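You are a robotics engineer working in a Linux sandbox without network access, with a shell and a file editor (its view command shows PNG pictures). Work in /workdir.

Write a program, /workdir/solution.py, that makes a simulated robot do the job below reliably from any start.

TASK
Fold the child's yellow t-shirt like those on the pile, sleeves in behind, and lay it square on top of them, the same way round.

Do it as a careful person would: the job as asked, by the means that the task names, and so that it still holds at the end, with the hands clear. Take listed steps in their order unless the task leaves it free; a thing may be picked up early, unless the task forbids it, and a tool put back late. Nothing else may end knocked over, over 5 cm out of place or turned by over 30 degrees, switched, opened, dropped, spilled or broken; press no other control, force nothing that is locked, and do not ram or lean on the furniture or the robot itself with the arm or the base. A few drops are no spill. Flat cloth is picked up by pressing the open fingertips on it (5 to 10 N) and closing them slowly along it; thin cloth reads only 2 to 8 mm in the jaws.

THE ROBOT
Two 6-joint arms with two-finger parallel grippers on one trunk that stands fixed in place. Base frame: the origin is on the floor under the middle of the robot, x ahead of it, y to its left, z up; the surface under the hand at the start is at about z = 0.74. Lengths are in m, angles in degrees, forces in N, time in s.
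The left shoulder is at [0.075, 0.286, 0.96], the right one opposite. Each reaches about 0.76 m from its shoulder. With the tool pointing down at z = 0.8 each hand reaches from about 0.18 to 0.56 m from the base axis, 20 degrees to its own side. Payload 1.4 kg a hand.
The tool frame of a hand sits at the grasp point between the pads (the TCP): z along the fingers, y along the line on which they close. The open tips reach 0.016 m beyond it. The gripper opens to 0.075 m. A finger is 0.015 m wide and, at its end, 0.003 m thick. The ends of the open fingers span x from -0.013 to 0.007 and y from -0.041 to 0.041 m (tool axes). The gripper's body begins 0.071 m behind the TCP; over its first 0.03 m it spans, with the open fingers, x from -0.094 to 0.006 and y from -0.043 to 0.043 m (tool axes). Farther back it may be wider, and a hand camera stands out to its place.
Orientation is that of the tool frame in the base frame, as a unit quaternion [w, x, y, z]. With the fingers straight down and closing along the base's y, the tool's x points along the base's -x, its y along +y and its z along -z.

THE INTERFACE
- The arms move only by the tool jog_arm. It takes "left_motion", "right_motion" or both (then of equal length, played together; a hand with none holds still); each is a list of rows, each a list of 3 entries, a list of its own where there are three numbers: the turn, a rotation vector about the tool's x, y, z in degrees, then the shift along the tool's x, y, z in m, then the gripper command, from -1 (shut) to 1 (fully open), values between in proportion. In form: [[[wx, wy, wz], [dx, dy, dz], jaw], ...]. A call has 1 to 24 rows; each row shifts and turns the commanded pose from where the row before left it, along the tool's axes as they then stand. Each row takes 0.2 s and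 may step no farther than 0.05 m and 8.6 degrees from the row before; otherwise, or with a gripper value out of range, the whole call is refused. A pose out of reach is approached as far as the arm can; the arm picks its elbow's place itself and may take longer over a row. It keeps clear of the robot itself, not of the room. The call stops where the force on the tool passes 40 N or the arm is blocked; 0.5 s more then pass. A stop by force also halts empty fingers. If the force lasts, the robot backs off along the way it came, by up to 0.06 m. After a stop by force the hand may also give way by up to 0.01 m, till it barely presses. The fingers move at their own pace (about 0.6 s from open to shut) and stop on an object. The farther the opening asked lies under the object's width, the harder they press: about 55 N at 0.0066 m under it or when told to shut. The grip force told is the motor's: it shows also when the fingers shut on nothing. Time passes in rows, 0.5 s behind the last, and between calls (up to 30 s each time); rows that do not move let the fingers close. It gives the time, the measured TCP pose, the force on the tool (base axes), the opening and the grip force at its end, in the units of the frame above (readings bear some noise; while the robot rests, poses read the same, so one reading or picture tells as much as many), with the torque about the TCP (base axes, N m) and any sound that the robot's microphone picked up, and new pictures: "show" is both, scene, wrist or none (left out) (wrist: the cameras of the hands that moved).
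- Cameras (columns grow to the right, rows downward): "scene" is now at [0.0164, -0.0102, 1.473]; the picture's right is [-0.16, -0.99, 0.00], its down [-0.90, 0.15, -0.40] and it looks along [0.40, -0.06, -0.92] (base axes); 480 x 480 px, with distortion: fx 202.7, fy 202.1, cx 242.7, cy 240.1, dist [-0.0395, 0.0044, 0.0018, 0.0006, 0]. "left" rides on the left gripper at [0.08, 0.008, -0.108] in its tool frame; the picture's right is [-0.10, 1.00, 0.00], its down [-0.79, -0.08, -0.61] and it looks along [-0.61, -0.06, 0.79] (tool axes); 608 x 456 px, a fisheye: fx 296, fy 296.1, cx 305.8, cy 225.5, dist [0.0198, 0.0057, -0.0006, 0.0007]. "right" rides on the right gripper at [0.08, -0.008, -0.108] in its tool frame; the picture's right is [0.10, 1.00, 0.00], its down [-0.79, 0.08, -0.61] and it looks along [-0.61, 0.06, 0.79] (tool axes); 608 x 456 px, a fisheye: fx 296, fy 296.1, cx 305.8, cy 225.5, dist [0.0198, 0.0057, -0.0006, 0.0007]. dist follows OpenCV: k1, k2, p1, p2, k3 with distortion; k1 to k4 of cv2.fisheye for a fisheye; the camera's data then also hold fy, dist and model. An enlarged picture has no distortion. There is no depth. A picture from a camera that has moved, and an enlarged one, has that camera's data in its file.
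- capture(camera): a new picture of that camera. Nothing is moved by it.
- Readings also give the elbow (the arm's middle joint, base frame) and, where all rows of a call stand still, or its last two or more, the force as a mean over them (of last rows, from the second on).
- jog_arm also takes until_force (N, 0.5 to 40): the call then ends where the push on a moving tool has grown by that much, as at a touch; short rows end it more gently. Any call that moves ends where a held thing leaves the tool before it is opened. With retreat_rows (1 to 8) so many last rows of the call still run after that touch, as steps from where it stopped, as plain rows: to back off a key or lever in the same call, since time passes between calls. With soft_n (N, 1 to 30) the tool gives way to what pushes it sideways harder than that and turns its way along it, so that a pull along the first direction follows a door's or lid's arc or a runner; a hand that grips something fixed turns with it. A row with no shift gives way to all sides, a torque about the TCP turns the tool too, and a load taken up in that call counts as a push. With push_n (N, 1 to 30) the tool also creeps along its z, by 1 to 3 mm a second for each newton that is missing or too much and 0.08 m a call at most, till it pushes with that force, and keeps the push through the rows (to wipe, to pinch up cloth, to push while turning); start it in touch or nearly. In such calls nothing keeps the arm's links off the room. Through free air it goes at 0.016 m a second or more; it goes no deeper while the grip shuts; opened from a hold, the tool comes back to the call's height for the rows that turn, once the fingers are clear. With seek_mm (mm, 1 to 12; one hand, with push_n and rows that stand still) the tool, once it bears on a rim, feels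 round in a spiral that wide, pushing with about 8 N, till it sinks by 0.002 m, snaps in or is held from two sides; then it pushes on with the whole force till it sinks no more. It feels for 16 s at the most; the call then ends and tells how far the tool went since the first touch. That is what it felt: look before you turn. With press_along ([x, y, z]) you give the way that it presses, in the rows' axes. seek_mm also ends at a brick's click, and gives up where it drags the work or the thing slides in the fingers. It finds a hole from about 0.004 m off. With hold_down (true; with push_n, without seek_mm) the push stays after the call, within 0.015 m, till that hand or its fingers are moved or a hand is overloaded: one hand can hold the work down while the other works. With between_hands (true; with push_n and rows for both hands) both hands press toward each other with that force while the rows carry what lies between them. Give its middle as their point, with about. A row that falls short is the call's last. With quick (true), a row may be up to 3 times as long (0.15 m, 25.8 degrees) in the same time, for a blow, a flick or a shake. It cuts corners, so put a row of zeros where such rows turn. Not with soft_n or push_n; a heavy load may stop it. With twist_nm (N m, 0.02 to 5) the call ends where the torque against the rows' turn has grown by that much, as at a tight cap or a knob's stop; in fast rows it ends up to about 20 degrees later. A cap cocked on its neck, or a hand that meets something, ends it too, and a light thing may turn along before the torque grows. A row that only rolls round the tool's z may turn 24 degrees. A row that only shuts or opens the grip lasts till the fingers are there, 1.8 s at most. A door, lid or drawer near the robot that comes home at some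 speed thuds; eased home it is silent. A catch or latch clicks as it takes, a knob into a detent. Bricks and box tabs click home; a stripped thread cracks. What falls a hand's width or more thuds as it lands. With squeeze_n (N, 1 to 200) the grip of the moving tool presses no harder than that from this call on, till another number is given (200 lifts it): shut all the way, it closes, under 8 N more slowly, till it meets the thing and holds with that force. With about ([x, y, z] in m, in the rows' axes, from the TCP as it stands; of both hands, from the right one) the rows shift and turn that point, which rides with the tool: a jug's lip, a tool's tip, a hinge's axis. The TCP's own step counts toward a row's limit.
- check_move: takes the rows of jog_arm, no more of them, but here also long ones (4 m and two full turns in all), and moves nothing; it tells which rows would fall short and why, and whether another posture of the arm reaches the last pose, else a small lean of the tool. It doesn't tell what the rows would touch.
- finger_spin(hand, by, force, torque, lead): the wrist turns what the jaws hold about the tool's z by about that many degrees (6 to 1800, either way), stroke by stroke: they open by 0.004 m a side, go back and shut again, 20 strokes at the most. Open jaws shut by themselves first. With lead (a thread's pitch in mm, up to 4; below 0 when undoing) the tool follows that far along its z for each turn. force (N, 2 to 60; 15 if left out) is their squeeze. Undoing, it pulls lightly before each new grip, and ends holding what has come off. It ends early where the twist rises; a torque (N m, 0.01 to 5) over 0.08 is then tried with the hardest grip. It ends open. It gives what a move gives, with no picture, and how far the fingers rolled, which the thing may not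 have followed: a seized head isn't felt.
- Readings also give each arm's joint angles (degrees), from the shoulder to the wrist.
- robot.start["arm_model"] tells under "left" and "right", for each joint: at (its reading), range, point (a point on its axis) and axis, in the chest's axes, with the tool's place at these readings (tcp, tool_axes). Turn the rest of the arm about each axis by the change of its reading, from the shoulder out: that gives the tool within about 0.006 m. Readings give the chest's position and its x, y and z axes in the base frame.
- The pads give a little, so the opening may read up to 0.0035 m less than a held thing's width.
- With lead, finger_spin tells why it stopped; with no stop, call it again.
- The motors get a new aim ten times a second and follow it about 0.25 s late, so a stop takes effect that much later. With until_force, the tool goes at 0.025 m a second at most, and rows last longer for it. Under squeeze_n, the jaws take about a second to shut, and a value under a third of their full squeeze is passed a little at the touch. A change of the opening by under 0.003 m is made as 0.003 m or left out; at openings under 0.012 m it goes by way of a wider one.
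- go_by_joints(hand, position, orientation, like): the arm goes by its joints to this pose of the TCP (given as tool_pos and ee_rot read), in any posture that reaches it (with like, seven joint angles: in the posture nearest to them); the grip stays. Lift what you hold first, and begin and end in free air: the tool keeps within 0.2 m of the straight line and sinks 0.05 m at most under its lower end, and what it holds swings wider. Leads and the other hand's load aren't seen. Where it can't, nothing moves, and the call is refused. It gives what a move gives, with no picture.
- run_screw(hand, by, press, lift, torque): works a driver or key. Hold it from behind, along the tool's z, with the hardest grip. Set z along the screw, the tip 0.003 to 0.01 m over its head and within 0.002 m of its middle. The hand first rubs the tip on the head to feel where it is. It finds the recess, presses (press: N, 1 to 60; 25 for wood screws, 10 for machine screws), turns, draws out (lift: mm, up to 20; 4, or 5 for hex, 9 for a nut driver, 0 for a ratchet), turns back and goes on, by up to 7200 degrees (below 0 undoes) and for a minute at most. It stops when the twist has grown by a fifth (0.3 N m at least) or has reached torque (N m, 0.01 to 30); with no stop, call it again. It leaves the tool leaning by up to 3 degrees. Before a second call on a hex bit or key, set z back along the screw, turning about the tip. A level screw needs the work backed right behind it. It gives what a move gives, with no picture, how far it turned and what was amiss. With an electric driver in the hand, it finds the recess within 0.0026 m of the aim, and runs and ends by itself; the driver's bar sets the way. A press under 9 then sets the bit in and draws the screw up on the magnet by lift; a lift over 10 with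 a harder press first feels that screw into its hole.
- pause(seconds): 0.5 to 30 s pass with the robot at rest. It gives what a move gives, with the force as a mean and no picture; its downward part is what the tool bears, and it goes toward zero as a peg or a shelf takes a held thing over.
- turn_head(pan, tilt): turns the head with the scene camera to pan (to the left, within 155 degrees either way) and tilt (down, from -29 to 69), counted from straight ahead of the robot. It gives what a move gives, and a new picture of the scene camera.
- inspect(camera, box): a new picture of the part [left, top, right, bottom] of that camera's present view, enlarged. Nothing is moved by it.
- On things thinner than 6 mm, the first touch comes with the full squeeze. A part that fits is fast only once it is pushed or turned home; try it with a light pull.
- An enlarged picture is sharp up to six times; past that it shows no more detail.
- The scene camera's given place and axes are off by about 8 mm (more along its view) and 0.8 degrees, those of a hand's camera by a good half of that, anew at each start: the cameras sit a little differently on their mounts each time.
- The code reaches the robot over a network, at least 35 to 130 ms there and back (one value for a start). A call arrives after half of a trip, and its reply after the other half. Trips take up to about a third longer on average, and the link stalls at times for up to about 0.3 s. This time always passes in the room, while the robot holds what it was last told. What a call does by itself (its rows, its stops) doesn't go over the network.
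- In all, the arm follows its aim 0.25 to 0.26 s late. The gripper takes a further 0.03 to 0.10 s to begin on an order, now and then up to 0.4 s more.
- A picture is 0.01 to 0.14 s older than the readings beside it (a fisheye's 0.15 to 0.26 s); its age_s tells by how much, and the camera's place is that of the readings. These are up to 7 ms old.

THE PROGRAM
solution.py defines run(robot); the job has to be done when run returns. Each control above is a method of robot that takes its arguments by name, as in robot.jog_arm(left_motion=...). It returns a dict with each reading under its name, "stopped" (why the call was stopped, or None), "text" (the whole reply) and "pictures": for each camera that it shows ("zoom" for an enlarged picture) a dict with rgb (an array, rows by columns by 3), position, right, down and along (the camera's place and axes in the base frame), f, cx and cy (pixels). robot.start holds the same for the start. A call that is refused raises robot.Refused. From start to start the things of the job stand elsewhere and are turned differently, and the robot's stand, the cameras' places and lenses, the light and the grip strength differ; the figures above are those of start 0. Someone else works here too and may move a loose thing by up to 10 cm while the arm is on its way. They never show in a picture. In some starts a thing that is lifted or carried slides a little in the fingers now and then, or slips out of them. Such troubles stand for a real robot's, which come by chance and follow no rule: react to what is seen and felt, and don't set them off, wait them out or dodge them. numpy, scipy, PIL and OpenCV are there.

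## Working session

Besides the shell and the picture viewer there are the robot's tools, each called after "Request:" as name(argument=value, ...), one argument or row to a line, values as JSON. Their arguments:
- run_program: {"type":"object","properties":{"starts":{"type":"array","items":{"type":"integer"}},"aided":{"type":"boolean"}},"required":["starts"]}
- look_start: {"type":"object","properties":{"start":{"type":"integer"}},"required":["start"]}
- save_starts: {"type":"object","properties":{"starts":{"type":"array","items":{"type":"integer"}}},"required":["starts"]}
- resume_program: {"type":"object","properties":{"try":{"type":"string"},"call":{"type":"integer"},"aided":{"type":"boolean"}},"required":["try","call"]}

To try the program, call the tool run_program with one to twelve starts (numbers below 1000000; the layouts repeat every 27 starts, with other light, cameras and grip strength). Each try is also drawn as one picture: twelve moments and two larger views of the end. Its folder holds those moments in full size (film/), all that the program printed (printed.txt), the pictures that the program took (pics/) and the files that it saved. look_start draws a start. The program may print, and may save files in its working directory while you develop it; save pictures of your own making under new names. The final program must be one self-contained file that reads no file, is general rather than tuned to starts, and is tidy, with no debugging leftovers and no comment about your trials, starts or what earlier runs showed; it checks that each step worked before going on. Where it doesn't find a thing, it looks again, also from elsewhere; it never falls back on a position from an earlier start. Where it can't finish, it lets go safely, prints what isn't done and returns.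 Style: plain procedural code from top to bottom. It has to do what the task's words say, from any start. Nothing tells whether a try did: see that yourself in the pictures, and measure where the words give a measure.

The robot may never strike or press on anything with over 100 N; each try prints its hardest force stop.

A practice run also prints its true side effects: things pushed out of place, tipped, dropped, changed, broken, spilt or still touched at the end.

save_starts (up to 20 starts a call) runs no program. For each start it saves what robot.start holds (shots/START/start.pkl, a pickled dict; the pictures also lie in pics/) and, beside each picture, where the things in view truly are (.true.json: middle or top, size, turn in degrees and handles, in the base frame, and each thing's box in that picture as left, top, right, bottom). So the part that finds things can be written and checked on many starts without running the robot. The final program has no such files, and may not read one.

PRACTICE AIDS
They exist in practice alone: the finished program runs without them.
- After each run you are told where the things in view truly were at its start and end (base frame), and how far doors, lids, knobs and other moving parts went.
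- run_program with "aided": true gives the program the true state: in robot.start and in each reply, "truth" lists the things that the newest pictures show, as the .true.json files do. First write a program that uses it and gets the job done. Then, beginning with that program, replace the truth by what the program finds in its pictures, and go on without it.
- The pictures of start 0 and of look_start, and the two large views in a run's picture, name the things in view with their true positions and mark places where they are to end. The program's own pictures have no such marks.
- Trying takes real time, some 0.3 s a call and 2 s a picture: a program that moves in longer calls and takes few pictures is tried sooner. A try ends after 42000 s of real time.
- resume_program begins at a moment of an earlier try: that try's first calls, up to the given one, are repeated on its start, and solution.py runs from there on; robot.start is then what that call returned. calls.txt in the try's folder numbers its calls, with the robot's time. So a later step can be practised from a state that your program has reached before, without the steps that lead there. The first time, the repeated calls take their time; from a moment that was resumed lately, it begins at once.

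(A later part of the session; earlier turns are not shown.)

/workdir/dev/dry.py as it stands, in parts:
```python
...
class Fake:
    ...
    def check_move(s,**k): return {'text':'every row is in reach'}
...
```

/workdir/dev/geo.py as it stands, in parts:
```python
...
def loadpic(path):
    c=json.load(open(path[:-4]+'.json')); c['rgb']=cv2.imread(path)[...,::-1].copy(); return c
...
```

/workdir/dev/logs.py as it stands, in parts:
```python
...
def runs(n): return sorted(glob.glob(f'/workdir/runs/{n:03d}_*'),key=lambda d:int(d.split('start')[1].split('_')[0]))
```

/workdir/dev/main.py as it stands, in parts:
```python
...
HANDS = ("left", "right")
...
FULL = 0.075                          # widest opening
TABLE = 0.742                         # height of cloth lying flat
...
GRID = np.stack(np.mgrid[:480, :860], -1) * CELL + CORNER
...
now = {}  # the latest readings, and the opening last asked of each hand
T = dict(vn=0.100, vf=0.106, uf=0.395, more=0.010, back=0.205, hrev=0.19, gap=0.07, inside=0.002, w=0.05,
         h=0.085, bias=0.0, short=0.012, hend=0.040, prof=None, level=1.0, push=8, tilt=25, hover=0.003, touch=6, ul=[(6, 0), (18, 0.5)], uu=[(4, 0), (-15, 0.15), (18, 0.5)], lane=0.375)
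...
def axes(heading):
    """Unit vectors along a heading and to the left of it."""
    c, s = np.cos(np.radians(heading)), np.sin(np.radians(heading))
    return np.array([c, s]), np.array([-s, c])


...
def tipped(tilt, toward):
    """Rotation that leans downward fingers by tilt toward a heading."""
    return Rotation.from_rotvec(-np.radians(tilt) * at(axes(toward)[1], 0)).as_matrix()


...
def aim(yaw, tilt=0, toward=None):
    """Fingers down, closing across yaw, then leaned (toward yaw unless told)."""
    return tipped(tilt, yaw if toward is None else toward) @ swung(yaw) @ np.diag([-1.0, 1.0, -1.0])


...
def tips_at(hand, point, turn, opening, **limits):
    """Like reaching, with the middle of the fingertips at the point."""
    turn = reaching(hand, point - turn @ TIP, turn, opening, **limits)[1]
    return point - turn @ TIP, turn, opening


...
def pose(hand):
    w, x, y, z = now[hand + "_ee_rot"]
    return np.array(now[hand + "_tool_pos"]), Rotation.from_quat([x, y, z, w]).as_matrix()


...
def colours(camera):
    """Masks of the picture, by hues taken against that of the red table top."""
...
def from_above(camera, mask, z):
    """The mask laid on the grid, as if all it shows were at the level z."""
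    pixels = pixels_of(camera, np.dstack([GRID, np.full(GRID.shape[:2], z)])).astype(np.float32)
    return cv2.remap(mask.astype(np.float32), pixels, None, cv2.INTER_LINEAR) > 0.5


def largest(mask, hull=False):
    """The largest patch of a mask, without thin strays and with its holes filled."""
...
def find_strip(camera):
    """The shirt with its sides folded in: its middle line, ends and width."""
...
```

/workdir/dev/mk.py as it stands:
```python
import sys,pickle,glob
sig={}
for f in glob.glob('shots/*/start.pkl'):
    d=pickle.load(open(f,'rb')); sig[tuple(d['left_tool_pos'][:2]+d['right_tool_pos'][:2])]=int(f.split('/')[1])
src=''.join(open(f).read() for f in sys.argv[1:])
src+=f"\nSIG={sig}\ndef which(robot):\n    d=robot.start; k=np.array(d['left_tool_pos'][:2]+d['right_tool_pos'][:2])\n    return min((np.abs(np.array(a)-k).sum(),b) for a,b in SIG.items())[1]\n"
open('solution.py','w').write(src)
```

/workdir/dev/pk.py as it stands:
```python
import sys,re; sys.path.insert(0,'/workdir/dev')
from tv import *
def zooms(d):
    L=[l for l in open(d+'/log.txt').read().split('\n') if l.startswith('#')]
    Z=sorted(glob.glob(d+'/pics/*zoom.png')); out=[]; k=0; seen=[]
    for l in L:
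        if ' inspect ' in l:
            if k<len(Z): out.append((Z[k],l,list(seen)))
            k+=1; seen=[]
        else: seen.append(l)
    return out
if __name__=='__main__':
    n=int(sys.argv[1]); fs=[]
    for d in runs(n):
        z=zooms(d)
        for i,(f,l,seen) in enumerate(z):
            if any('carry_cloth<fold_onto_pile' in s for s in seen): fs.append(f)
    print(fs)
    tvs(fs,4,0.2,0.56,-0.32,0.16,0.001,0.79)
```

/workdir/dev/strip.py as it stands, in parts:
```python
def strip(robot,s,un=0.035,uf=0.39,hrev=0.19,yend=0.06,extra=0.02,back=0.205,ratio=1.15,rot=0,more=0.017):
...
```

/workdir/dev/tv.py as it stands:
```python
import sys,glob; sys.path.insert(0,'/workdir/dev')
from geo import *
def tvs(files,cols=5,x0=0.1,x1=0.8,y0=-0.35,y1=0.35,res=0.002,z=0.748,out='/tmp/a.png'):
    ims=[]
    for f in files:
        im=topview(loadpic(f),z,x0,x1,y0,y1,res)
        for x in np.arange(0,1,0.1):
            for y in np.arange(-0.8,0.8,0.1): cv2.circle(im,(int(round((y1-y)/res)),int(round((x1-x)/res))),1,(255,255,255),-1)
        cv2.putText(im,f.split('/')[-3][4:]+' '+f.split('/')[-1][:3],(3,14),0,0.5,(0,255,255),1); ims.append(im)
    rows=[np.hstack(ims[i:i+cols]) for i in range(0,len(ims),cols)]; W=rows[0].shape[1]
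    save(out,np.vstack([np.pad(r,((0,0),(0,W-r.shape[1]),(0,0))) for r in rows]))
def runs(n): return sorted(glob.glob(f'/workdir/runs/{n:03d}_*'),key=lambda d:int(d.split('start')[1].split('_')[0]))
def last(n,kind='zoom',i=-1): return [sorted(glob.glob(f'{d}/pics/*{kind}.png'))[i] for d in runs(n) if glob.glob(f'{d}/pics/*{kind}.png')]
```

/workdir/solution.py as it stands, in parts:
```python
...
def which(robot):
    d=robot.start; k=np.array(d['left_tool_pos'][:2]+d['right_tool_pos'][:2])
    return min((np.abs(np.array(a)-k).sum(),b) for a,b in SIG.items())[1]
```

View /tmp/a.png

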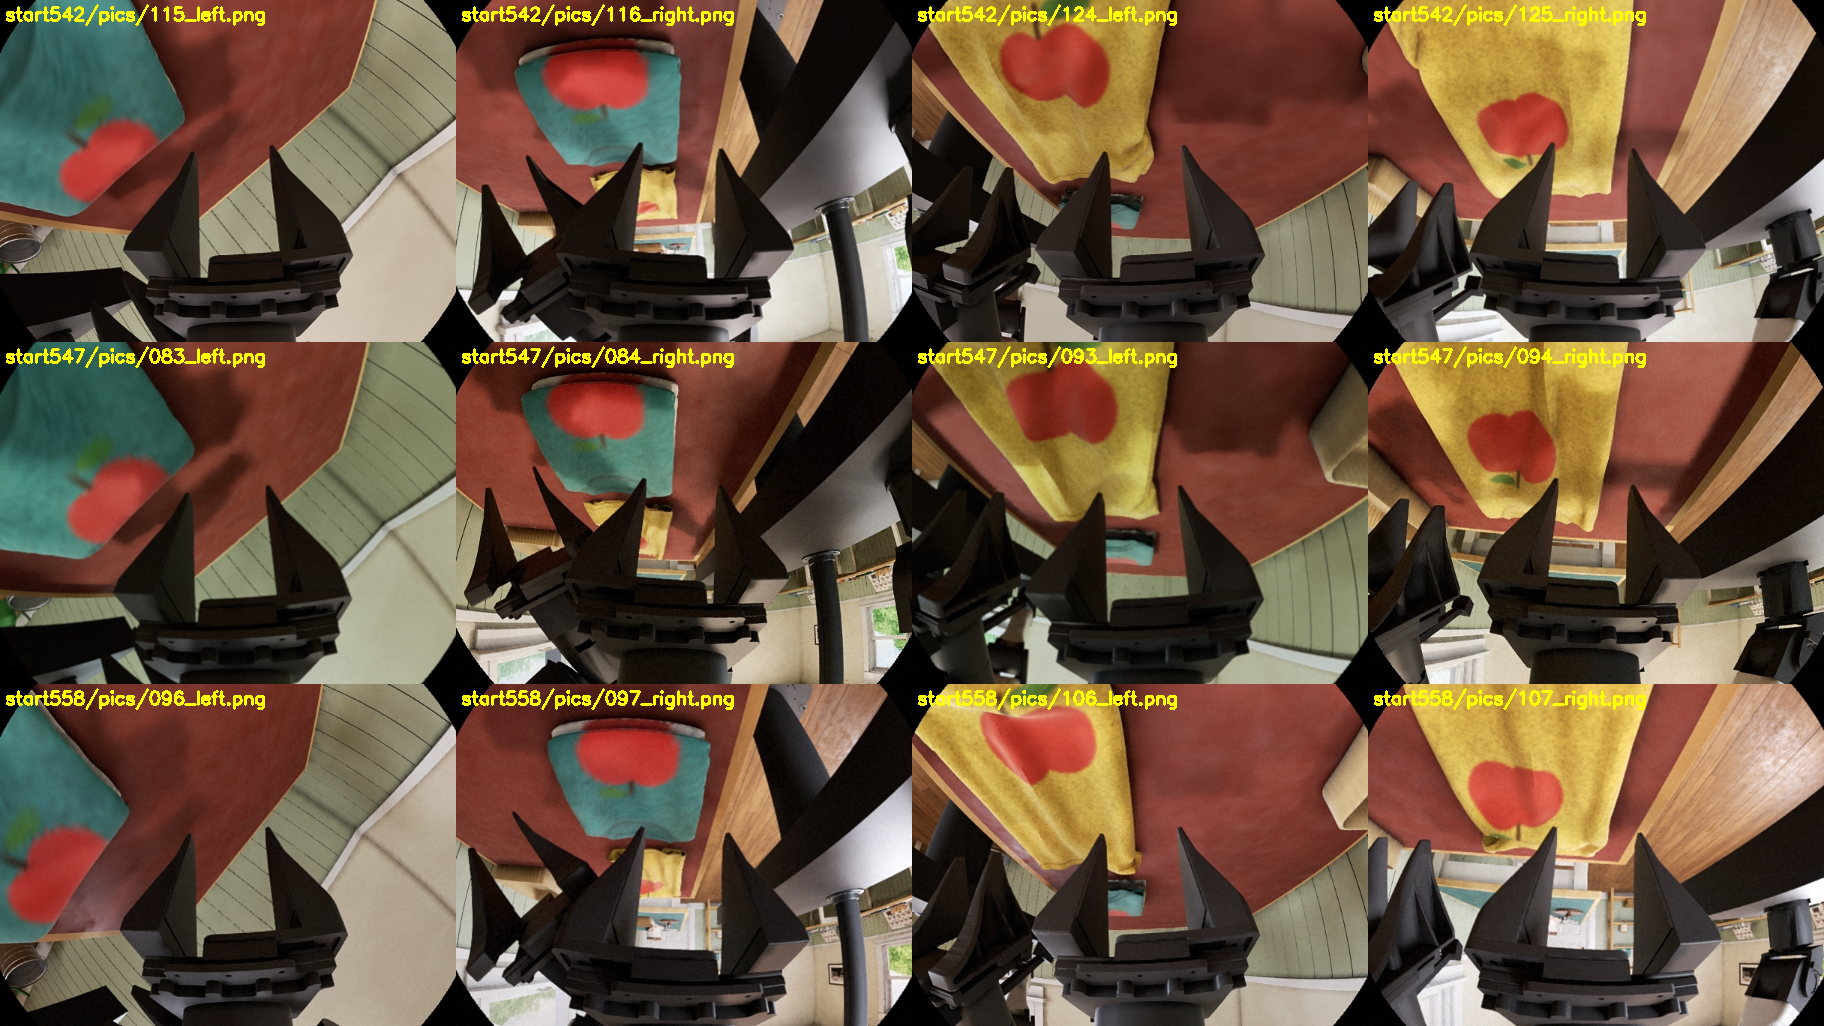

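```bash
cd /workdir && cat > dev/st.py <<'E'
import sys; sys.path.insert(0,'/workdir/dev')
from pk import *
import main as M
np.set_printoptions(precision=0,suppress=True)
fs=[]
for n in map(int,sys.argv[1:]):
  for d in runs(n):
    z=[a for a in zooms(d) if 'look_at_strip' in a[1]]
    if not z: continue
    f=z[0][0]; c=loadpic(f); s=M.find_strip(c)
    if s is None: print(d,'none'); continue
    fs.append(f); a,b=M.axes(s['heading']); m=M.colours(c)
    patch=M.largest(M.from_above(c,m['yellow'],0.748)); mot=M.largest(patch&M.from_above(c,m['red'],0.748))
    P=M.GRID[mot]-s['hem']; Q=s['points']-s['hem']; tip=Q[Q@a>s['length']-0.012]@b
    print(d.split('/')[-1],'hem',s['hem']*1000,'hd %.0f L %.0f'%(s['heading'],s['length']*1000),s['widths']*1000,'apple %.0f collar %.0f'%((P@b).mean()*1000,(tip.min()+tip.max())*500),open(d+'/log.txt').readline().strip()[8:])
tvs(fs,4,0.24,0.52,-0.02,0.5,0.0011,0.748)
E
python3 dev/st.py 30 33
```

```text
030_start270 hem [382.  69.] hd 87 L 421 [193. 185. 182. 181. 182. 179. 177. 184. 186.] apple -12 collar -11 26 None
030_start272 hem [382.  30.] hd 87 L 441 [164. 171. 180. 184. 188. 193. 201. 208. 208.] apple -14 collar -58 24 None
030_start277 hem [369.  32.] hd 84 L 433 [167. 170. 170. 174. 177. 179. 179. 182. 185.] apple -21 collar -15 22 None
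030_start281 hem [370.  48.] hd 86 L 430 [179. 178. 181. 182. 184. 188. 189. 189. 183.] apple -10 collar -12 11 None
030_start282 hem [366.  15.] hd 85 L 424 [194. 203. 201. 200. 198. 200. 201. 202. 205.] apple 0 collar -15 20 None
030_start287 hem [353.  52.] hd 84 L 432 [191. 188. 188. 187. 189. 186. 186. 183. 185.] apple -23 collar -21 18 None
030_start288 hem [362.  40.] hd 87 L 423 [174. 180. 189. 197. 201. 200. 195. 189. 181.] apple -16 collar -18 16 None
030_start289 hem [379.  73.] hd 88 L 429 [208. 209. 208. 205. 206. 204. 202. 195. 190.] apple -5 collar -8 24 None
030_start291 hem [376.  30.] hd 90 L 424 [186. 186. 190. 187. 185. 190. 193. 195. 200.] apple -10 collar -16 5 None
030_start293 hem [366. -14.] hd 90 L 410 [196. 204. 204. 198. 188. 190. 192. 204. 210.] apple 5 collar -27 23 None
030_start294 hem [365.  66.] hd 85 L 438 [206. 206. 210. 214. 213. 213. 212. 212. 208.] apple 11 collar 16 21 None
033_start540 hem [401.  46.] hd 86 L 425 [189. 194. 199. 204. 206. 207. 203. 205. 200.] apple -2 collar -9 431 None
033_start542 hem [377.  18.] hd 88 L 425 [174. 186. 193. 189. 192. 193. 196. 200. 205.] apple -6 collar -18 434 None
033_start547 hem [362.  30.] hd 88 L 432 [194. 191. 185. 184. 188. 187. 187. 189. 191.] apple -7 collar -6 432 None
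033_start550 hem [396.  38.] hd 84 L 428 [206. 207. 205. 204. 202. 200. 199. 200. 199.] apple 2 collar -3 25 None
033_start551 hem [381.  59.] hd 87 L 428 [184. 181. 186. 189. 195. 199. 198. 199. 195.] apple -5 collar -4 11 None
033_start552 hem [367.  34.] hd 86 L 434 [168. 183. 176. 182. 190. 193. 196. 199. 196.] apple -10 collar -15 425 None
033_start557 hem [337.  50.] hd 83 L 438 [206. 198. 192. 188. 185. 187. 184. 175. 161.] apple -20 collar -32 422 None
033_start558 hem [408.  32.] hd 91 L 410 [180. 172. 170. 174. 176. 176. 176. 171. 182.] apple -20 collar 31 7 None
033_start559 hem [381.  38.] hd 88 L 417 [188. 198. 190. 189. 201. 212. 221. 227. 221.] apple 8 collar -29 190 None
033_start561 hem [369.  24.] hd 88 L 434 [222. 192. 188. 189. 191. 195. 201. 203. 201.] apple -5 collar -10 438 None
033_start563 hem [362. -14.] hd 90 L 406 [192. 189. 180. 172. 174. 183. 190. 196. 200.] apple 6 collar -7 14 None
033_start564 hem [349.  53.] hd 81 L 424 [198. 204. 206. 207. 210. 210. 208. 209. 205.] apple 12 collar 6 3 None
```

View /tmp/a.png

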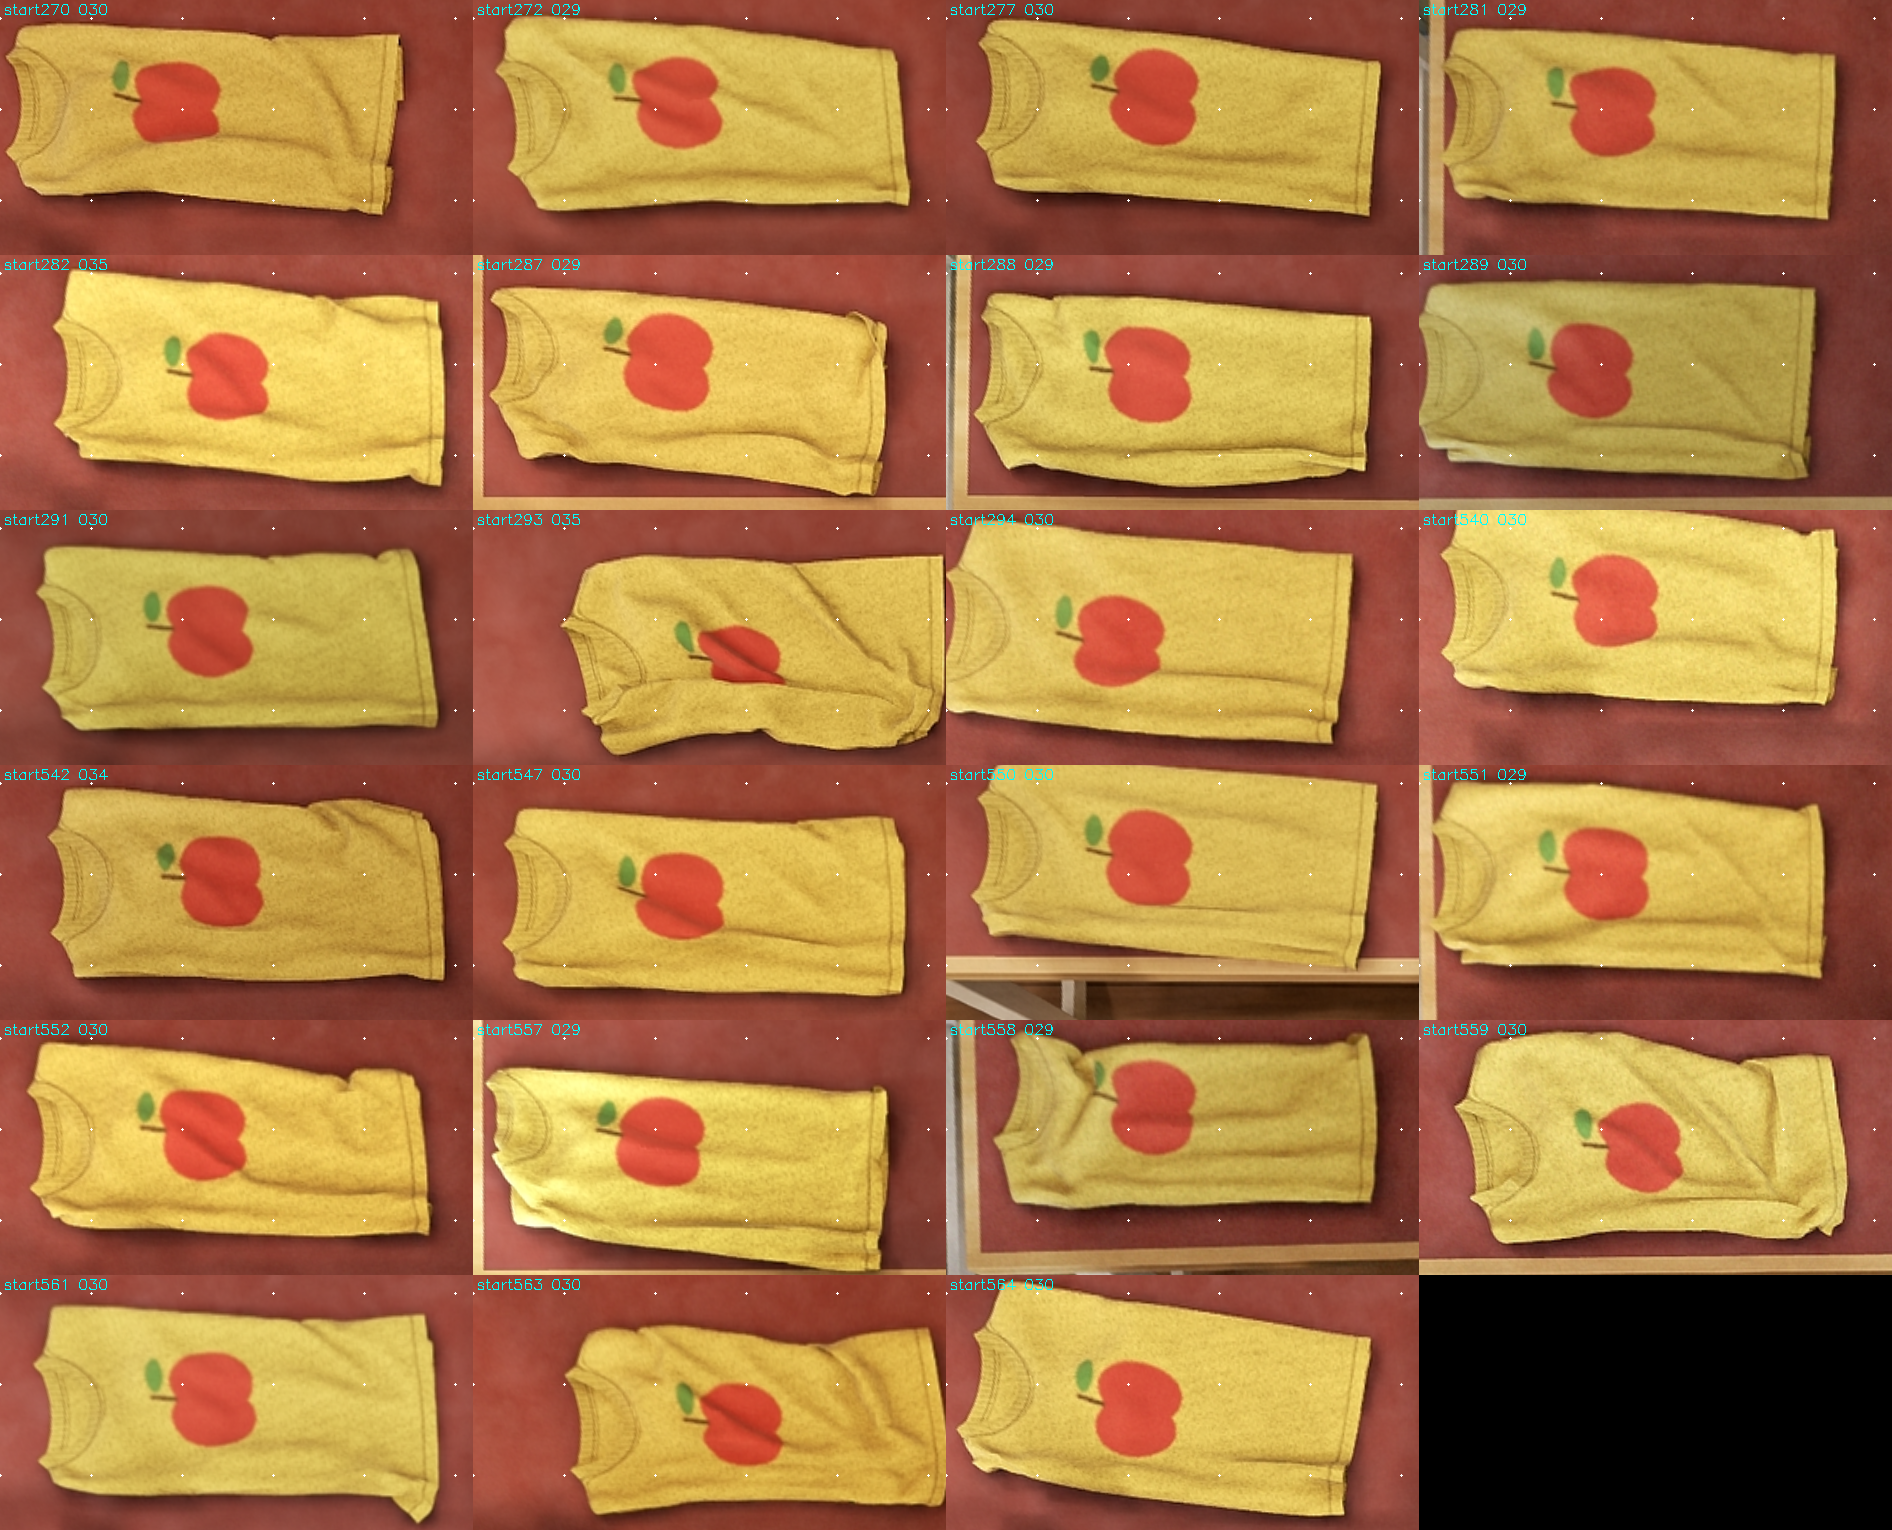

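```bash
cd /workdir && grep -v "^ *$" runs/033_start564/log.txt | sed -n '1,60p' | cut -c1-190; cat > dev/rg.py <<'E'
import sys; sys.path.insert(0,'/workdir/dev')
from pk import *
import main as M
np.set_printoptions(precision=0,suppress=True,linewidth=220)
def nums(s): return [float(x) for x in re.findall(r'-?\d+\.?\d*(?:e-?\d+)?',s)]
rows=[]
for n in map(int,sys.argv[1:]):
  for d in runs(n):
    z=[a for a in zooms(d) if 'look_at_strip' in a[1]]
    if not z: continue
    c=loadpic(z[0][0]); s=M.find_strip(c); a,b=M.axes(s['heading']); m=M.colours(c)
    patch=M.largest(M.from_above(c,m['yellow'],0.748)); mot=M.largest(patch&M.from_above(c,m['red'],0.748)); ap=((M.GRID[mot]-s['hem'])@b).mean()*1000
    L=open(d+'/log.txt').read().split('\n'); fit={}; pin={}; car=[]
    for i,l in enumerate(L):
        if 'look_at_strip' in l: break
        if '> hand_error' in l: fit[l.split("'")[1][0]]=nums(l.split("',",2)[2])
        if 'jog_arm pinch' in l: pin[L[i+1].split()[0]]=nums(L[i+1])
        if 'carry_cloth' in l: car.append({L[i+k].split()[0]:nums(L[i+k]) for k in (1,2)})
    W=s['widths']*1000; rev=car[-2]; end=car[-1]
    print(d[-8:],'W',W[[1,4,7]],'near %.0f far %.0f'%(W[5]/2-ap,W[5]/2+ap),'| fitR',np.array(fit['r'][:6]),'fitL',np.array(fit['l'][:6]),'| zc %.0f %.0f'%(pin['r'][2]*1000-742,pin['l'][2]*1000-742),'w %.1f %.1f'%(pin['r'][-1],pin['l'][-1]),'| rev eR',np.array(rev['r'][3:6]),'eL',np.array(rev['l'][3:6]),'Fy %.0f'%((rev['r'][10]-rev['l'][10])/2),'hem',s['hem']*1000)
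E
python3 dev/rg.py 30 33
```

```text
variant 3 None
#1 turn_head turn_head t=1.1 real=4
#2 jog_arm stand_aside t=4.8 real=13
     l p=[0.149 0.601 1.001] e=[-1.  1.  1.] rot=[ 1. -0. -1.] F=[-0.8, -2.4, -1.2] w=75.2
     r p=[ 0.15  -0.603  1.   ] e=[ 0. -3.  0.] rot=[-1.  0.  1.] F=[-0.4, 3.0, -0.5] w=75.2
#3 inspect look<search<take_fold_line t=None real=14
   > find_shirt {'hem': [0.169, -0.033], 'heading': 0.956}
#4 jog_arm reach_over<take<take_fold_line t=10.4 real=27
     r p=[0.224 0.018 0.886] e=[ 7. -0. 10.] rot=[ 1. -1.  1.] F=[-0.5, -1.4, 0.1] w=50.0
#5 jog_arm reach_over<take<take_fold_line t=11.7 real=30
     r p=[0.208 0.07  0.851] e=[-1.  2.  2.] rot=[-0.  0. -1.] F=[-0.9, -2.5, 0.8] w=50.0
#6 pause reach_over<take<take_fold_line t=12.8 real=33
     l p=[0.148 0.6   1.002] F=[-1.7, -0.7, 0.0]
     r p=[0.209 0.071 0.851] F=[-0.3, 0.2, 0.6]
#7 capture hand_error<take<take_fold_line t=None real=35
   > hand_error ('right', 'ok', (array([ -9.,  -2., -12.]), array([ 0.9, -1.3,  0.4]), array([1.  , 0.41])))
#8 jog_arm pinch<take<take_fold_line t=14.3 real=42
     r p=[0.212 0.069 0.768] e=[ 1. -1.  1.] rot=[-0.  0. -1.] F=[-1.2, -0.4, 1.2] w=50.0
#9 jog_arm pinch<take<take_fold_line t=18.1 real=205
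     r p=[0.209 0.07  0.762] e=[-3.  2. -6.] rot=[1. 1. 0.] F=[3.2, 0.8, 9.9] w=3.2
#10 jog_arm take_fold_line<fold_sleeves t=19.8 real=282
     r p=[0.225 0.049 0.792] e=[ 1. -7. -9.] rot=[-2. -0. -0.] F=[0.7, 3.1, -1.6] w=3.2
#11 jog_arm reach_over<take<take_fold_line t=23.9 real=425
     l p=[0.554 0.083 0.838] e=[3. 3. 4.] rot=[-0.  1. -1.] F=[1.1, -0.4, 1.7] w=50.0
#12 pause reach_over<take<take_fold_line t=25.0 real=462
     l p=[0.558 0.082 0.838] F=[0.1, -0.2, 1.0]
     r p=[0.226 0.051 0.793] F=[0.7, 1.1, -1.6]
#13 capture hand_error<take<take_fold_line t=None real=466
   > hand_error ('left', 'ok', (array([ 17., -13.,  10.]), array([-6.7,  1.4, -1.6]), array([1.  , 0.53])))
#14 jog_arm pinch<take<take_fold_line t=26.3 real=504
     l p=[0.532 0.092 0.761] e=[-2.  1. -1.] rot=[-0.  1.  1.] F=[-0.3, -0.5, 0.6] w=50.0
#15 jog_arm pinch<take<take_fold_line t=29.7 real=619
     l p=[0.548 0.088 0.746] e=[ 15.  -4. -16.] rot=[-1. -4.  0.] F=[-2.7, 0.7, 8.0] w=3.6
#16 jog_arm carry_cloth<fold_sleeves t=35.2 real=822
     l p=[0.347 0.404 1.115] e=[ 6. -9. -1.] rot=[-0.  4. -1.] F=[-0.5, -2.9, -1.3] w=3.6
     r p=[0.287 0.064 1.119] e=[ 1. 10.  7.] rot=[ 4. -0.  0.] F=[-1.1, 1.4, -3.1] w=3.2
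#17 jog_arm carry_cloth<fold_sleeves t=36.1 real=855
     l p=[0.326 0.431 1.118] e=[-1. -1.  0.] rot=[-0. -0. -0.] F=[1.0, -3.2, 1.9] w=3.6
     r p=[0.285 0.087 1.12 ] e=[ 1. -0. -1.] rot=[ 0. -0.  0.] F=[0.3, 3.3, -1.0] w=3.2
#18 jog_arm carry_cloth<fold_sleeves t=38.6 real=949
     l p=[0.527 0.404 0.948] e=[0. 6. 6.] rot=[-1.  1. -1.] F=[0.3, -3.4, -0.4] w=3.6
     r p=[0.487 0.054 0.933] e=[-1. -6.  1.] rot=[ 0. -1.  0.] F=[-2.3, 1.6, 0.1] w=3.2
#19 jog_arm carry_cloth<fold_sleeves t=41.2 real=1028
     l p=[0.313 0.417 0.763] e=[ 0.  0. -7.] rot=[-0.  1.  1.] F=[1.0, -3.7, -1.1] w=3.6
     r p=[0.286 0.066 0.767] e=[  2. -12.  -3.] rot=[-0. -0.  1.] F=[2.9, 6.4, 1.3] w=3.2
#20 jog_arm set_jaws<fold_sleeves t=42.8 real=1078
     l p=[0.321 0.427 0.765] e=[ 8. 11.  2.] rot=[ 3. -2.  0.] F=[0.1, -0.5, -0.9] w=29.6
     r p=[0.28  0.055 0.77 ] e=[ -6. -11.   2.] rot=[-3.  1. -0.] F=[-0.7, 0.7, 0.0] w=30.0
#21 jog_arm fold_sleeves t=43.9 real=1101
     l p=[0.296 0.427 0.861] e=[ 8.  8. -1.] rot=[ 2. -3.  1.] F=[-0.2, 1.6, -0.1] w=29.6
     r p=[0.262 0.086 0.857] e=[ 3.  6. -5.] rot=[ 1. -1. -0.] F=[0.2, 0.1, -0.6] w=30.0
#22 jog_arm stand_aside<fold_sleeves t=49.1 real=1113
     l p=[0.153 0.598 1.001] e=[ 3. -2.  1.] rot=[-1.  2. -0.] F=[-0.6, -2.0, -1.5] w=29.6
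     r p=[ 0.141 -0.605  1.013] e=[-9. -5. 13.] rot=[-2.  1. -0.] F=[-0.3, 1.7, 0.1] w=30.0
#23 inspect look<search<look_at_strip t=None real=1115
   > find_strip {'hem': [0.349, 0.053], 'heading': 81.483, 'length': 0.424, 'widths': [0.198, 0.204, 0.206, 0.207, 0.21, 0.21, 0.208, 0.209, 0.205]}
#24 inspect look<search t=None real=1116
   > find_pile {'place': [0.398, -0.447, -24.017], 'length': 0.224, 'width': 0.192}
#25 inspect look<slide_pile<bring_pile t=None real=1118
#26 jog_arm reach_over<push_pile<slide_pile t=57.8 real=1141
start270 W [185. 182. 184.] near 101 far 78 | fitR [ 9. 22.  3.  1. -2.  4.] fitL [ 3.  8.  2. -0.  0. -3.] | zc 18 14 w 3.1 3.5 | rev eR [2. 5. 6.] eL [-4. -7.  1.] Fy 0 hem [382.  69.]
start272 W [171. 188. 208.] near 111 far 82 | fitR [ 11. -32.  -2.  -2.   3.  -2.] fitL [-2.  3. -3. -2.  2.  2.] | zc 21 22 w 2.9 3.4 | rev eR [-4. -0.  2.] eL [-1. -0.  3.] Fy 1 hem [382.  30.]
start277 W [170. 177. 182.] near 110 far 69 | fitR [ 11. -17.   1.  -1.   1.  -1.] fitL [12. -1. -6. -0.  3. -0.] | zc 22 24 w 3.0 4.6 | rev eR [ 1. -0.  3.] eL [-0. -1.  1.] Fy -0 hem [369.  32.]
start281 W [178. 184. 189.] near 104 far 84 | fitR [ 1.  2.  1.  2. -1. -1.] fitL [ 4.  7. -1. -0.  3.  1.] | zc 18 24 w 3.1 3.4 | rev eR [-5.  0.  3.] eL [-7. -3. -1.] Fy -1 hem [370.  48.]
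start282 W [203. 198. 202.] near 100 far 100 | fitR [ -3. -24.   5.  -2.  -1.   0.] fitL [16. -4.  1. -4.  2.  2.] | zc 21 16 w 3.8 4.2 | rev eR [ -5. -10.   0.] eL [-2.  6.  1.] Fy 4 hem [366.  15.]
start287 W [188. 189. 183.] near 116 far 70 | fitR [ 9.  5.  5.  2. -0. -3.] fitL [-1. -2. -6.  5. -1. -3.] | zc 16 21 w 3.6 4.3 | rev eR [2. 4. 4.] eL [-4. -4.  2.] Fy -2 hem [353.  52.]
start288 W [180. 201. 189.] near 117 far 84 | fitR [-10.  -2.  13.  -1.   3.   1.] fitL [-6. -6.  2.  2. -2. -3.] | zc 15 16 w 5.3 3.4 | rev eR [ 1. -3.  3.] eL [-5. -4. -1.] Fy 0 hem [362.  40.]
start289 W [209. 206. 195.] near 107 far 96 | fitR [12.  5. -5. -1. -1.  4.] fitL [13.  6.  5.  0.  0. -1.] | zc 21 10 w 3.0 4.0 | rev eR [-0.  2.  2.] eL [-3. -2.  1.] Fy -1 hem [379.  73.]
start291 W [186. 185. 195.] near 105 far 85 | fitR [  6. -34.  -2.  -1.   2.  -0.] fitL [ 8.  2.  1.  2.  2. -4.] | zc 20 19 w 3.3 6.3 | rev eR [ 2. -1.  4.] eL [ 1. -3.  0.] Fy 1 hem [376.  30.]
start293 W [204. 188. 204.] near 90 far 100 | fitR [ -3. -28. -15.  -8.   3.   1.] fitL [16. -4.  3. -1.  0.  0.] | zc 29 11 w 3.3 5.2 | rev eR [ -1. -10.   0.] eL [-1.  4.  2.] Fy 5 hem [366. -14.]
start294 W [206. 213. 212.] near 95 far 118 | fitR [ 4.  8.  3.  1. -2.  0.] fitL [31. -7.  7. -6.  0. -0.] | zc 19 4 w 3.6 3.4 | rev eR [2. 0. 2.] eL [-0. -2.  7.] Fy 2 hem [365.  66.]
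start540 W [194. 206. 205.] near 105 far 102 | fitR [24.  3. -7.  2. -3.  3.] fitL [26. -7.  7. -2.  1. -3.] | zc 18 14 w 3.1 3.2 | rev eR [-0.  6.  8.] eL [ 1. -5.  1.] Fy 0 hem [401.  46.]
start542 W [186. 192. 200.] near 103 far 90 | fitR [ 11. -23.   3.  -2.   3.  -2.] fitL [16. 12. -8. -4.  3.  2.] | zc 21 23 w 3.8 3.6 | rev eR [-0. -7.  1.] eL [2. 5. 6.] Fy 6 hem [377.  18.]
start547 W [191. 188. 189.] near 100 far 87 | fitR [-3. -4.  7. -2.  1.  1.] fitL [13. 15. -8. -3.  8. -1.] | zc 21 24 w 3.4 3.8 | rev eR [ 2. -0.  3.] eL [ 2. -3. -1.] Fy 6 hem [362.  30.]
start550 W [207. 202. 200.] near 98 far 103 | fitR [  0. -10.  -7.  -0.   1.   2.] fitL [ 8. -2. -1. -4.  1.  1.] | zc 22 12 w 3.0 3.5 | rev eR [-1. -0.  3.] eL [-3. -4.  6.] Fy -0 hem [396.  38.]
start551 W [181. 195. 199.] near 105 far 94 | fitR [15. 10.  1.  2. -0.  0.] fitL [20. 28. -1.  0.  2.  1.] | zc 18 24 w 3.0 4.8 | rev eR [-2.  1.  3.] eL [ 3. -1. -1.] Fy -1 hem [381.  59.]
start552 W [183. 190. 199.] near 106 far 86 | fitR [ -3. -32.  -0.  -2.  -0.   1.] fitL [  4. -10.  -1.  -5.   1.   2.] | zc 21 16 w 3.3 4.3 | rev eR [-1. -3.  1.] eL [-5. -3.  4.] Fy 1 hem [367.  34.]
start557 W [198. 185. 175.] near 113 far 73 | fitR [-13.   3.   6.  -1.   0.  -2.] fitL [-7. 10.  4.  5.  1. -1.] | zc 16 22 w 3.4 4.2 | rev eR [-5. -1. -1.] eL [-9. -0. -4.] Fy 1 hem [337.  50.]
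start558 W [172. 176. 171.] near 108 far 69 | fitR [ 31. -25.  -2.   3.   2.   3.] fitL [13. -5.  6.  3. -2.  3.] | zc 15 15 w 4.3 3.2 | rev eR [-2. -2.  4.] eL [-4. -5. -0.] Fy -0 hem [408.  32.]
start559 W [198. 201. 227.] near 98 far 114 | fitR [12. -4. -7. -3. -0.  4.] fitL [28.  2.  3. -0. -1. -0.] | zc 21 10 w 2.7 3.3 | rev eR [-3. -4.  8.] eL [-2. -6.  9.] Fy 4 hem [381.  38.]
start561 W [192. 191. 203.] near 103 far 92 | fitR [ 10. -37.  -4.  -1.   2.  -0.] fitL [-3. -4. -1.  0. -0. -6.] | zc 20 18 w 3.0 3.2 | rev eR [3. 1. 2.] eL [ 4. -2.  2.] Fy -1 hem [369.  24.]
start563 W [189. 174. 196.] near 86 far 98 | fitR [  1. -27. -24.  -7.   2.  -2.] fitL [  7. -10.  -2.  -1.  -1.  -1.] | zc 29 12 w 2.8 4.1 | rev eR [0. 1. 4.] eL [-8. -7.  2.] Fy 7 hem [362. -14.]
start564 W [204. 210. 209.] near 93 far 117 | fitR [ -9.  -2. -12.   1.  -1.   0.] fitL [ 17. -13.  10.  -7.   1.  -2.] | zc 20 4 w 3.2 3.6 | rev eR [-1. -6.  1.] eL [0. 6. 6.] Fy 2 hem [349.  53.]
```

```bash
cd /workdir && python3 - <<'E'
import sys,re; sys.path.insert(0,'dev')
from tv import runs
for n in (25,30,33):
  for d in runs(n):
    L=open(d+'/log.txt').read().split('\n'); out=[]
    for i,l in enumerate(L):
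        if 'jog_arm pinch' in l:
            for k in (1,2):
                m=re.match(r'\s+([lr]) p=\[(.*?)\] e=\[(.*?)\].*w=([\d.-]+)',L[i+k])
                if m and float(m[4])<20: out.append(('S' if 'onto' in l else 'o')+m[1]+m[4]+'('+','.join(x[:-1] for x in m[3].split())+')')
                if not m: break
    print(d[-8:],' '.join(out))
E
```

```text
5_start0 or3.0(-1,-0,-11) ol3.5(15,-5,-6) Sl4.4(-11,-2,-9) Sr3.2(7,14,-11)
5_start3 or3.1(1,3,-9) ol3.6(11,-4,-1)
5_start5 or3.2(-2,2,-8) ol3.2(15,-4,-4)
5_start9 or5.8(-2,5,-10) ol3.4(15,-2,-2)
_start10 or3.9(8,6,-1) ol3.4(19,-2,-6)
_start11 or4.5(-2,1,-10) ol4.8(9,-4,-2)
_start14 or3.2(-2,5,-6) ol4.3(17,-2,-11) Sl4.6(-17,1,-7) Sr6.1(13,15,-3)
_start17 or3.1(-1,3,-10) ol2.7(14,-8,-3)
_start18 or3.1(-1,1,-9) ol2.7(18,-9,-4)
_start19 or3.5(-2,4,-7) ol4.5(16,-2,-12) Sl2.6(-8,-1,-9) Sr6.1(10,13,-1) Sl4.2(-12,1,-9)
_start23 or2.7(3,7,1) ol3.4(15,-2,-11)
_start24 or5.9(-3,-2,-7) ol2.5(13,-3,-18) ol2.7(12,-5,-20) Sl5.9(-7,-0,-9) Sr3.2(10,18,-5)
start270 or3.1(-2,-1,-10) ol3.5(15,-4,-7) Sl5.3(-6,-1,-9) Sr2.2(11,25,-11) Sr3.4(13,20,-13)
start272 or2.9(-2,6,-7) ol3.4(12,-2,-2)
start277 or3.0(-2,6,-5) ol4.6(10,-3,-0) Sl3.0(-13,-2,-7) Sr3.4(6,4,3)
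start280 
start281 or3.1(-1,0,-9) ol3.4(13,-4,-2) Sl5.7(-8,-2,-4) Sr2.7(13,17,-3)
start282 or2.4(-2,7,-8) or3.8(-5,-1,-8) ol4.2(15,-6,-8) Sl5.9(-10,-2,-8) Sr6.6(8,9,1)
start287 or3.6(1,4,-16) ol4.3(16,-9,-3) Sl4.1(-5,-2,-6) Sr4.9(9,10,-3)
start288 or5.3(-1,1,-11) ol3.4(18,-10,-10) Sl3.0(-7,-1,-6) Sr2.3(8,9,-1) Sr1.9(11,8,-3) Sr1.9(8,12,-4) Sr1.1(5,9,1)
start289 or3.0(-0,7,-3) ol4.0(17,-2,-10) Sl6.3(-10,0,-9) Sr6.5(8,14,-1)
start291 or3.3(-4,6,-7) ol6.3(15,-9,-2) Sl2.3(-5,-4,-6) Sr1.7(9,12,3) Sl2.0(-5,-1,-11) Sr2.0(7,4,0) Sl0.0(20,-1,-12) Sr2.0(8,8,2) Sl2.0(-10,-1,-10) Sr1.7(6,6,1)
start293 or2.6(3,4,-1) or3.3(2,3,-1) ol5.2(17,-3,-8)
start294 or3.6(-3,2,-8) ol3.4(15,-6,-18) Sl3.6(-7,-2,-9) Sr5.9(10,17,-4)
start540 or3.1(-2,-0,-10) ol3.2(14,-5,-6)
start542 or2.3(-0,8,-10) or3.8(-3,-2,-8) ol3.6(11,-3,-1) Sl6.1(-9,-1,-5) Sr7.1(7,8,3)
start547 or3.4(-4,3,-4) ol3.8(9,-5,-1) Sl4.3(-6,-2,-7) Sr2.9(5,7,3)
start550 or3.0(6,8,-2) ol3.5(17,-2,-6)
start551 or3.0(-1,0,-10) ol4.8(10,-4,-1)
start552 or3.3(-3,5,-6) ol4.3(15,-7,-5)
start557 or3.4(-2,1,-10) ol4.2(15,-6,-2)
start558 or4.3(-1,4,-13) ol3.2(16,-5,-5) Sl7.0(-7,-1,-6) Sr2.2(10,12,-1) Sr1.9(7,8,-4) Sr0.0(5,7,-3) Sr0.0(-12,-1,-4)
start559 or2.7(1,6,-11) ol3.3(16,-3,-8)
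start561 or3.0(-4,5,-6) ol3.2(14,-5,-4)
start563 or2.8(4,5,1) ol4.1(17,-3,-9)
start564 or3.2(-3,2,-6) ol3.6(15,-4,-16)
```

```bash
cd /workdir && cat > dev/p2.py <<'E'
def note(*a):
    with open('log.txt', 'a') as f: print(*a, file=f)
def run(robot):
    import re
    now.update(robot.start, left_asked=FULL, right_asked=FULL)
    n=which(robot)
    cfgs=[(25,0,0,25,0),(25,10,0,25,0),(25,20,0,25,0),(35,0,0,25,0),(35,12,0,35,0),(15,12,0,25,0),(25,0,15,25,0),(25,0,-15,25,0),(25,12,15,25,0),(25,12,0,35,0),(25,12,0,25,12),(25,12,0,25,-8)]
    rt,rs,ry,lt,ly=cfgs[n%12]
    note('cfg rt,rs,ry,lt,ly',cfgs[n%12])
    def chk(keys):
        a={}
        for h in HANDS:
            p0,R0=pose(h); rows=[]
            for k in keys:
                p,R=k[h][:2]
                rows.append([Rotation.from_matrix(R0.T@R).as_rotvec(degrees=True).tolist(),(R0.T@(p-p0)).tolist(),-1.0]); p0,R0=p,R
            a[h+'_motion']=rows
        return robot.check_move(**a)['text']
    for X in (0.35,0.40):
        out=[]
        for y in (0.25,0.15,0.05,-0.03,-0.1,-0.17,-0.22,-0.26):
            x=X+(y-0.035)*0.087; dy=0.035 if y>0.1 else -0.02
            def key(sep,up=0):
                z=TABLE+0.09+up
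                l=tips_at('left',np.array([x+sep/2,y-0.01,z]),aim(-95+ly,lt),0,toward=-95+ly)
                r=tips_at('right',np.array([x-sep/2,y+dy+0.01,z]),tipped(rs,-5)@aim(85+ry,rt),0,toward=85)
                return dict(left=l,right=r)
            seps=np.arange(0.20,0.075,-0.01)
            k0=key(0.2)
            pre=[dict(left=(np.array([0.3,0.45,1.0]),aim(0)),right=(np.array([0.3,-0.3,1.0]),aim(0))),dict(left=(np.array([0.45,0.3,0.95]),aim(-40)),right=k0['right'])]
            t=chk(pre+[key(s) for s in seps])
            rows=[(int(a),b) for a,b in re.findall(r'row (\d+): ([^;]*);',t)]
            rows=[r for r in rows if r[0]>2]
            out.append('%.0f%s'%(seps[min(rows)[0]-3]*100,'' if 'other' in min(rows)[1] else '!') if rows else 'ok')
            if y==0.05 and X==0.35: note(t[:300])
        note(X,out)
E
python3 dev/mk.py dev/main.py dev/p2.py; python3 -m py_compile solution.py
```

```text
(no output)
```

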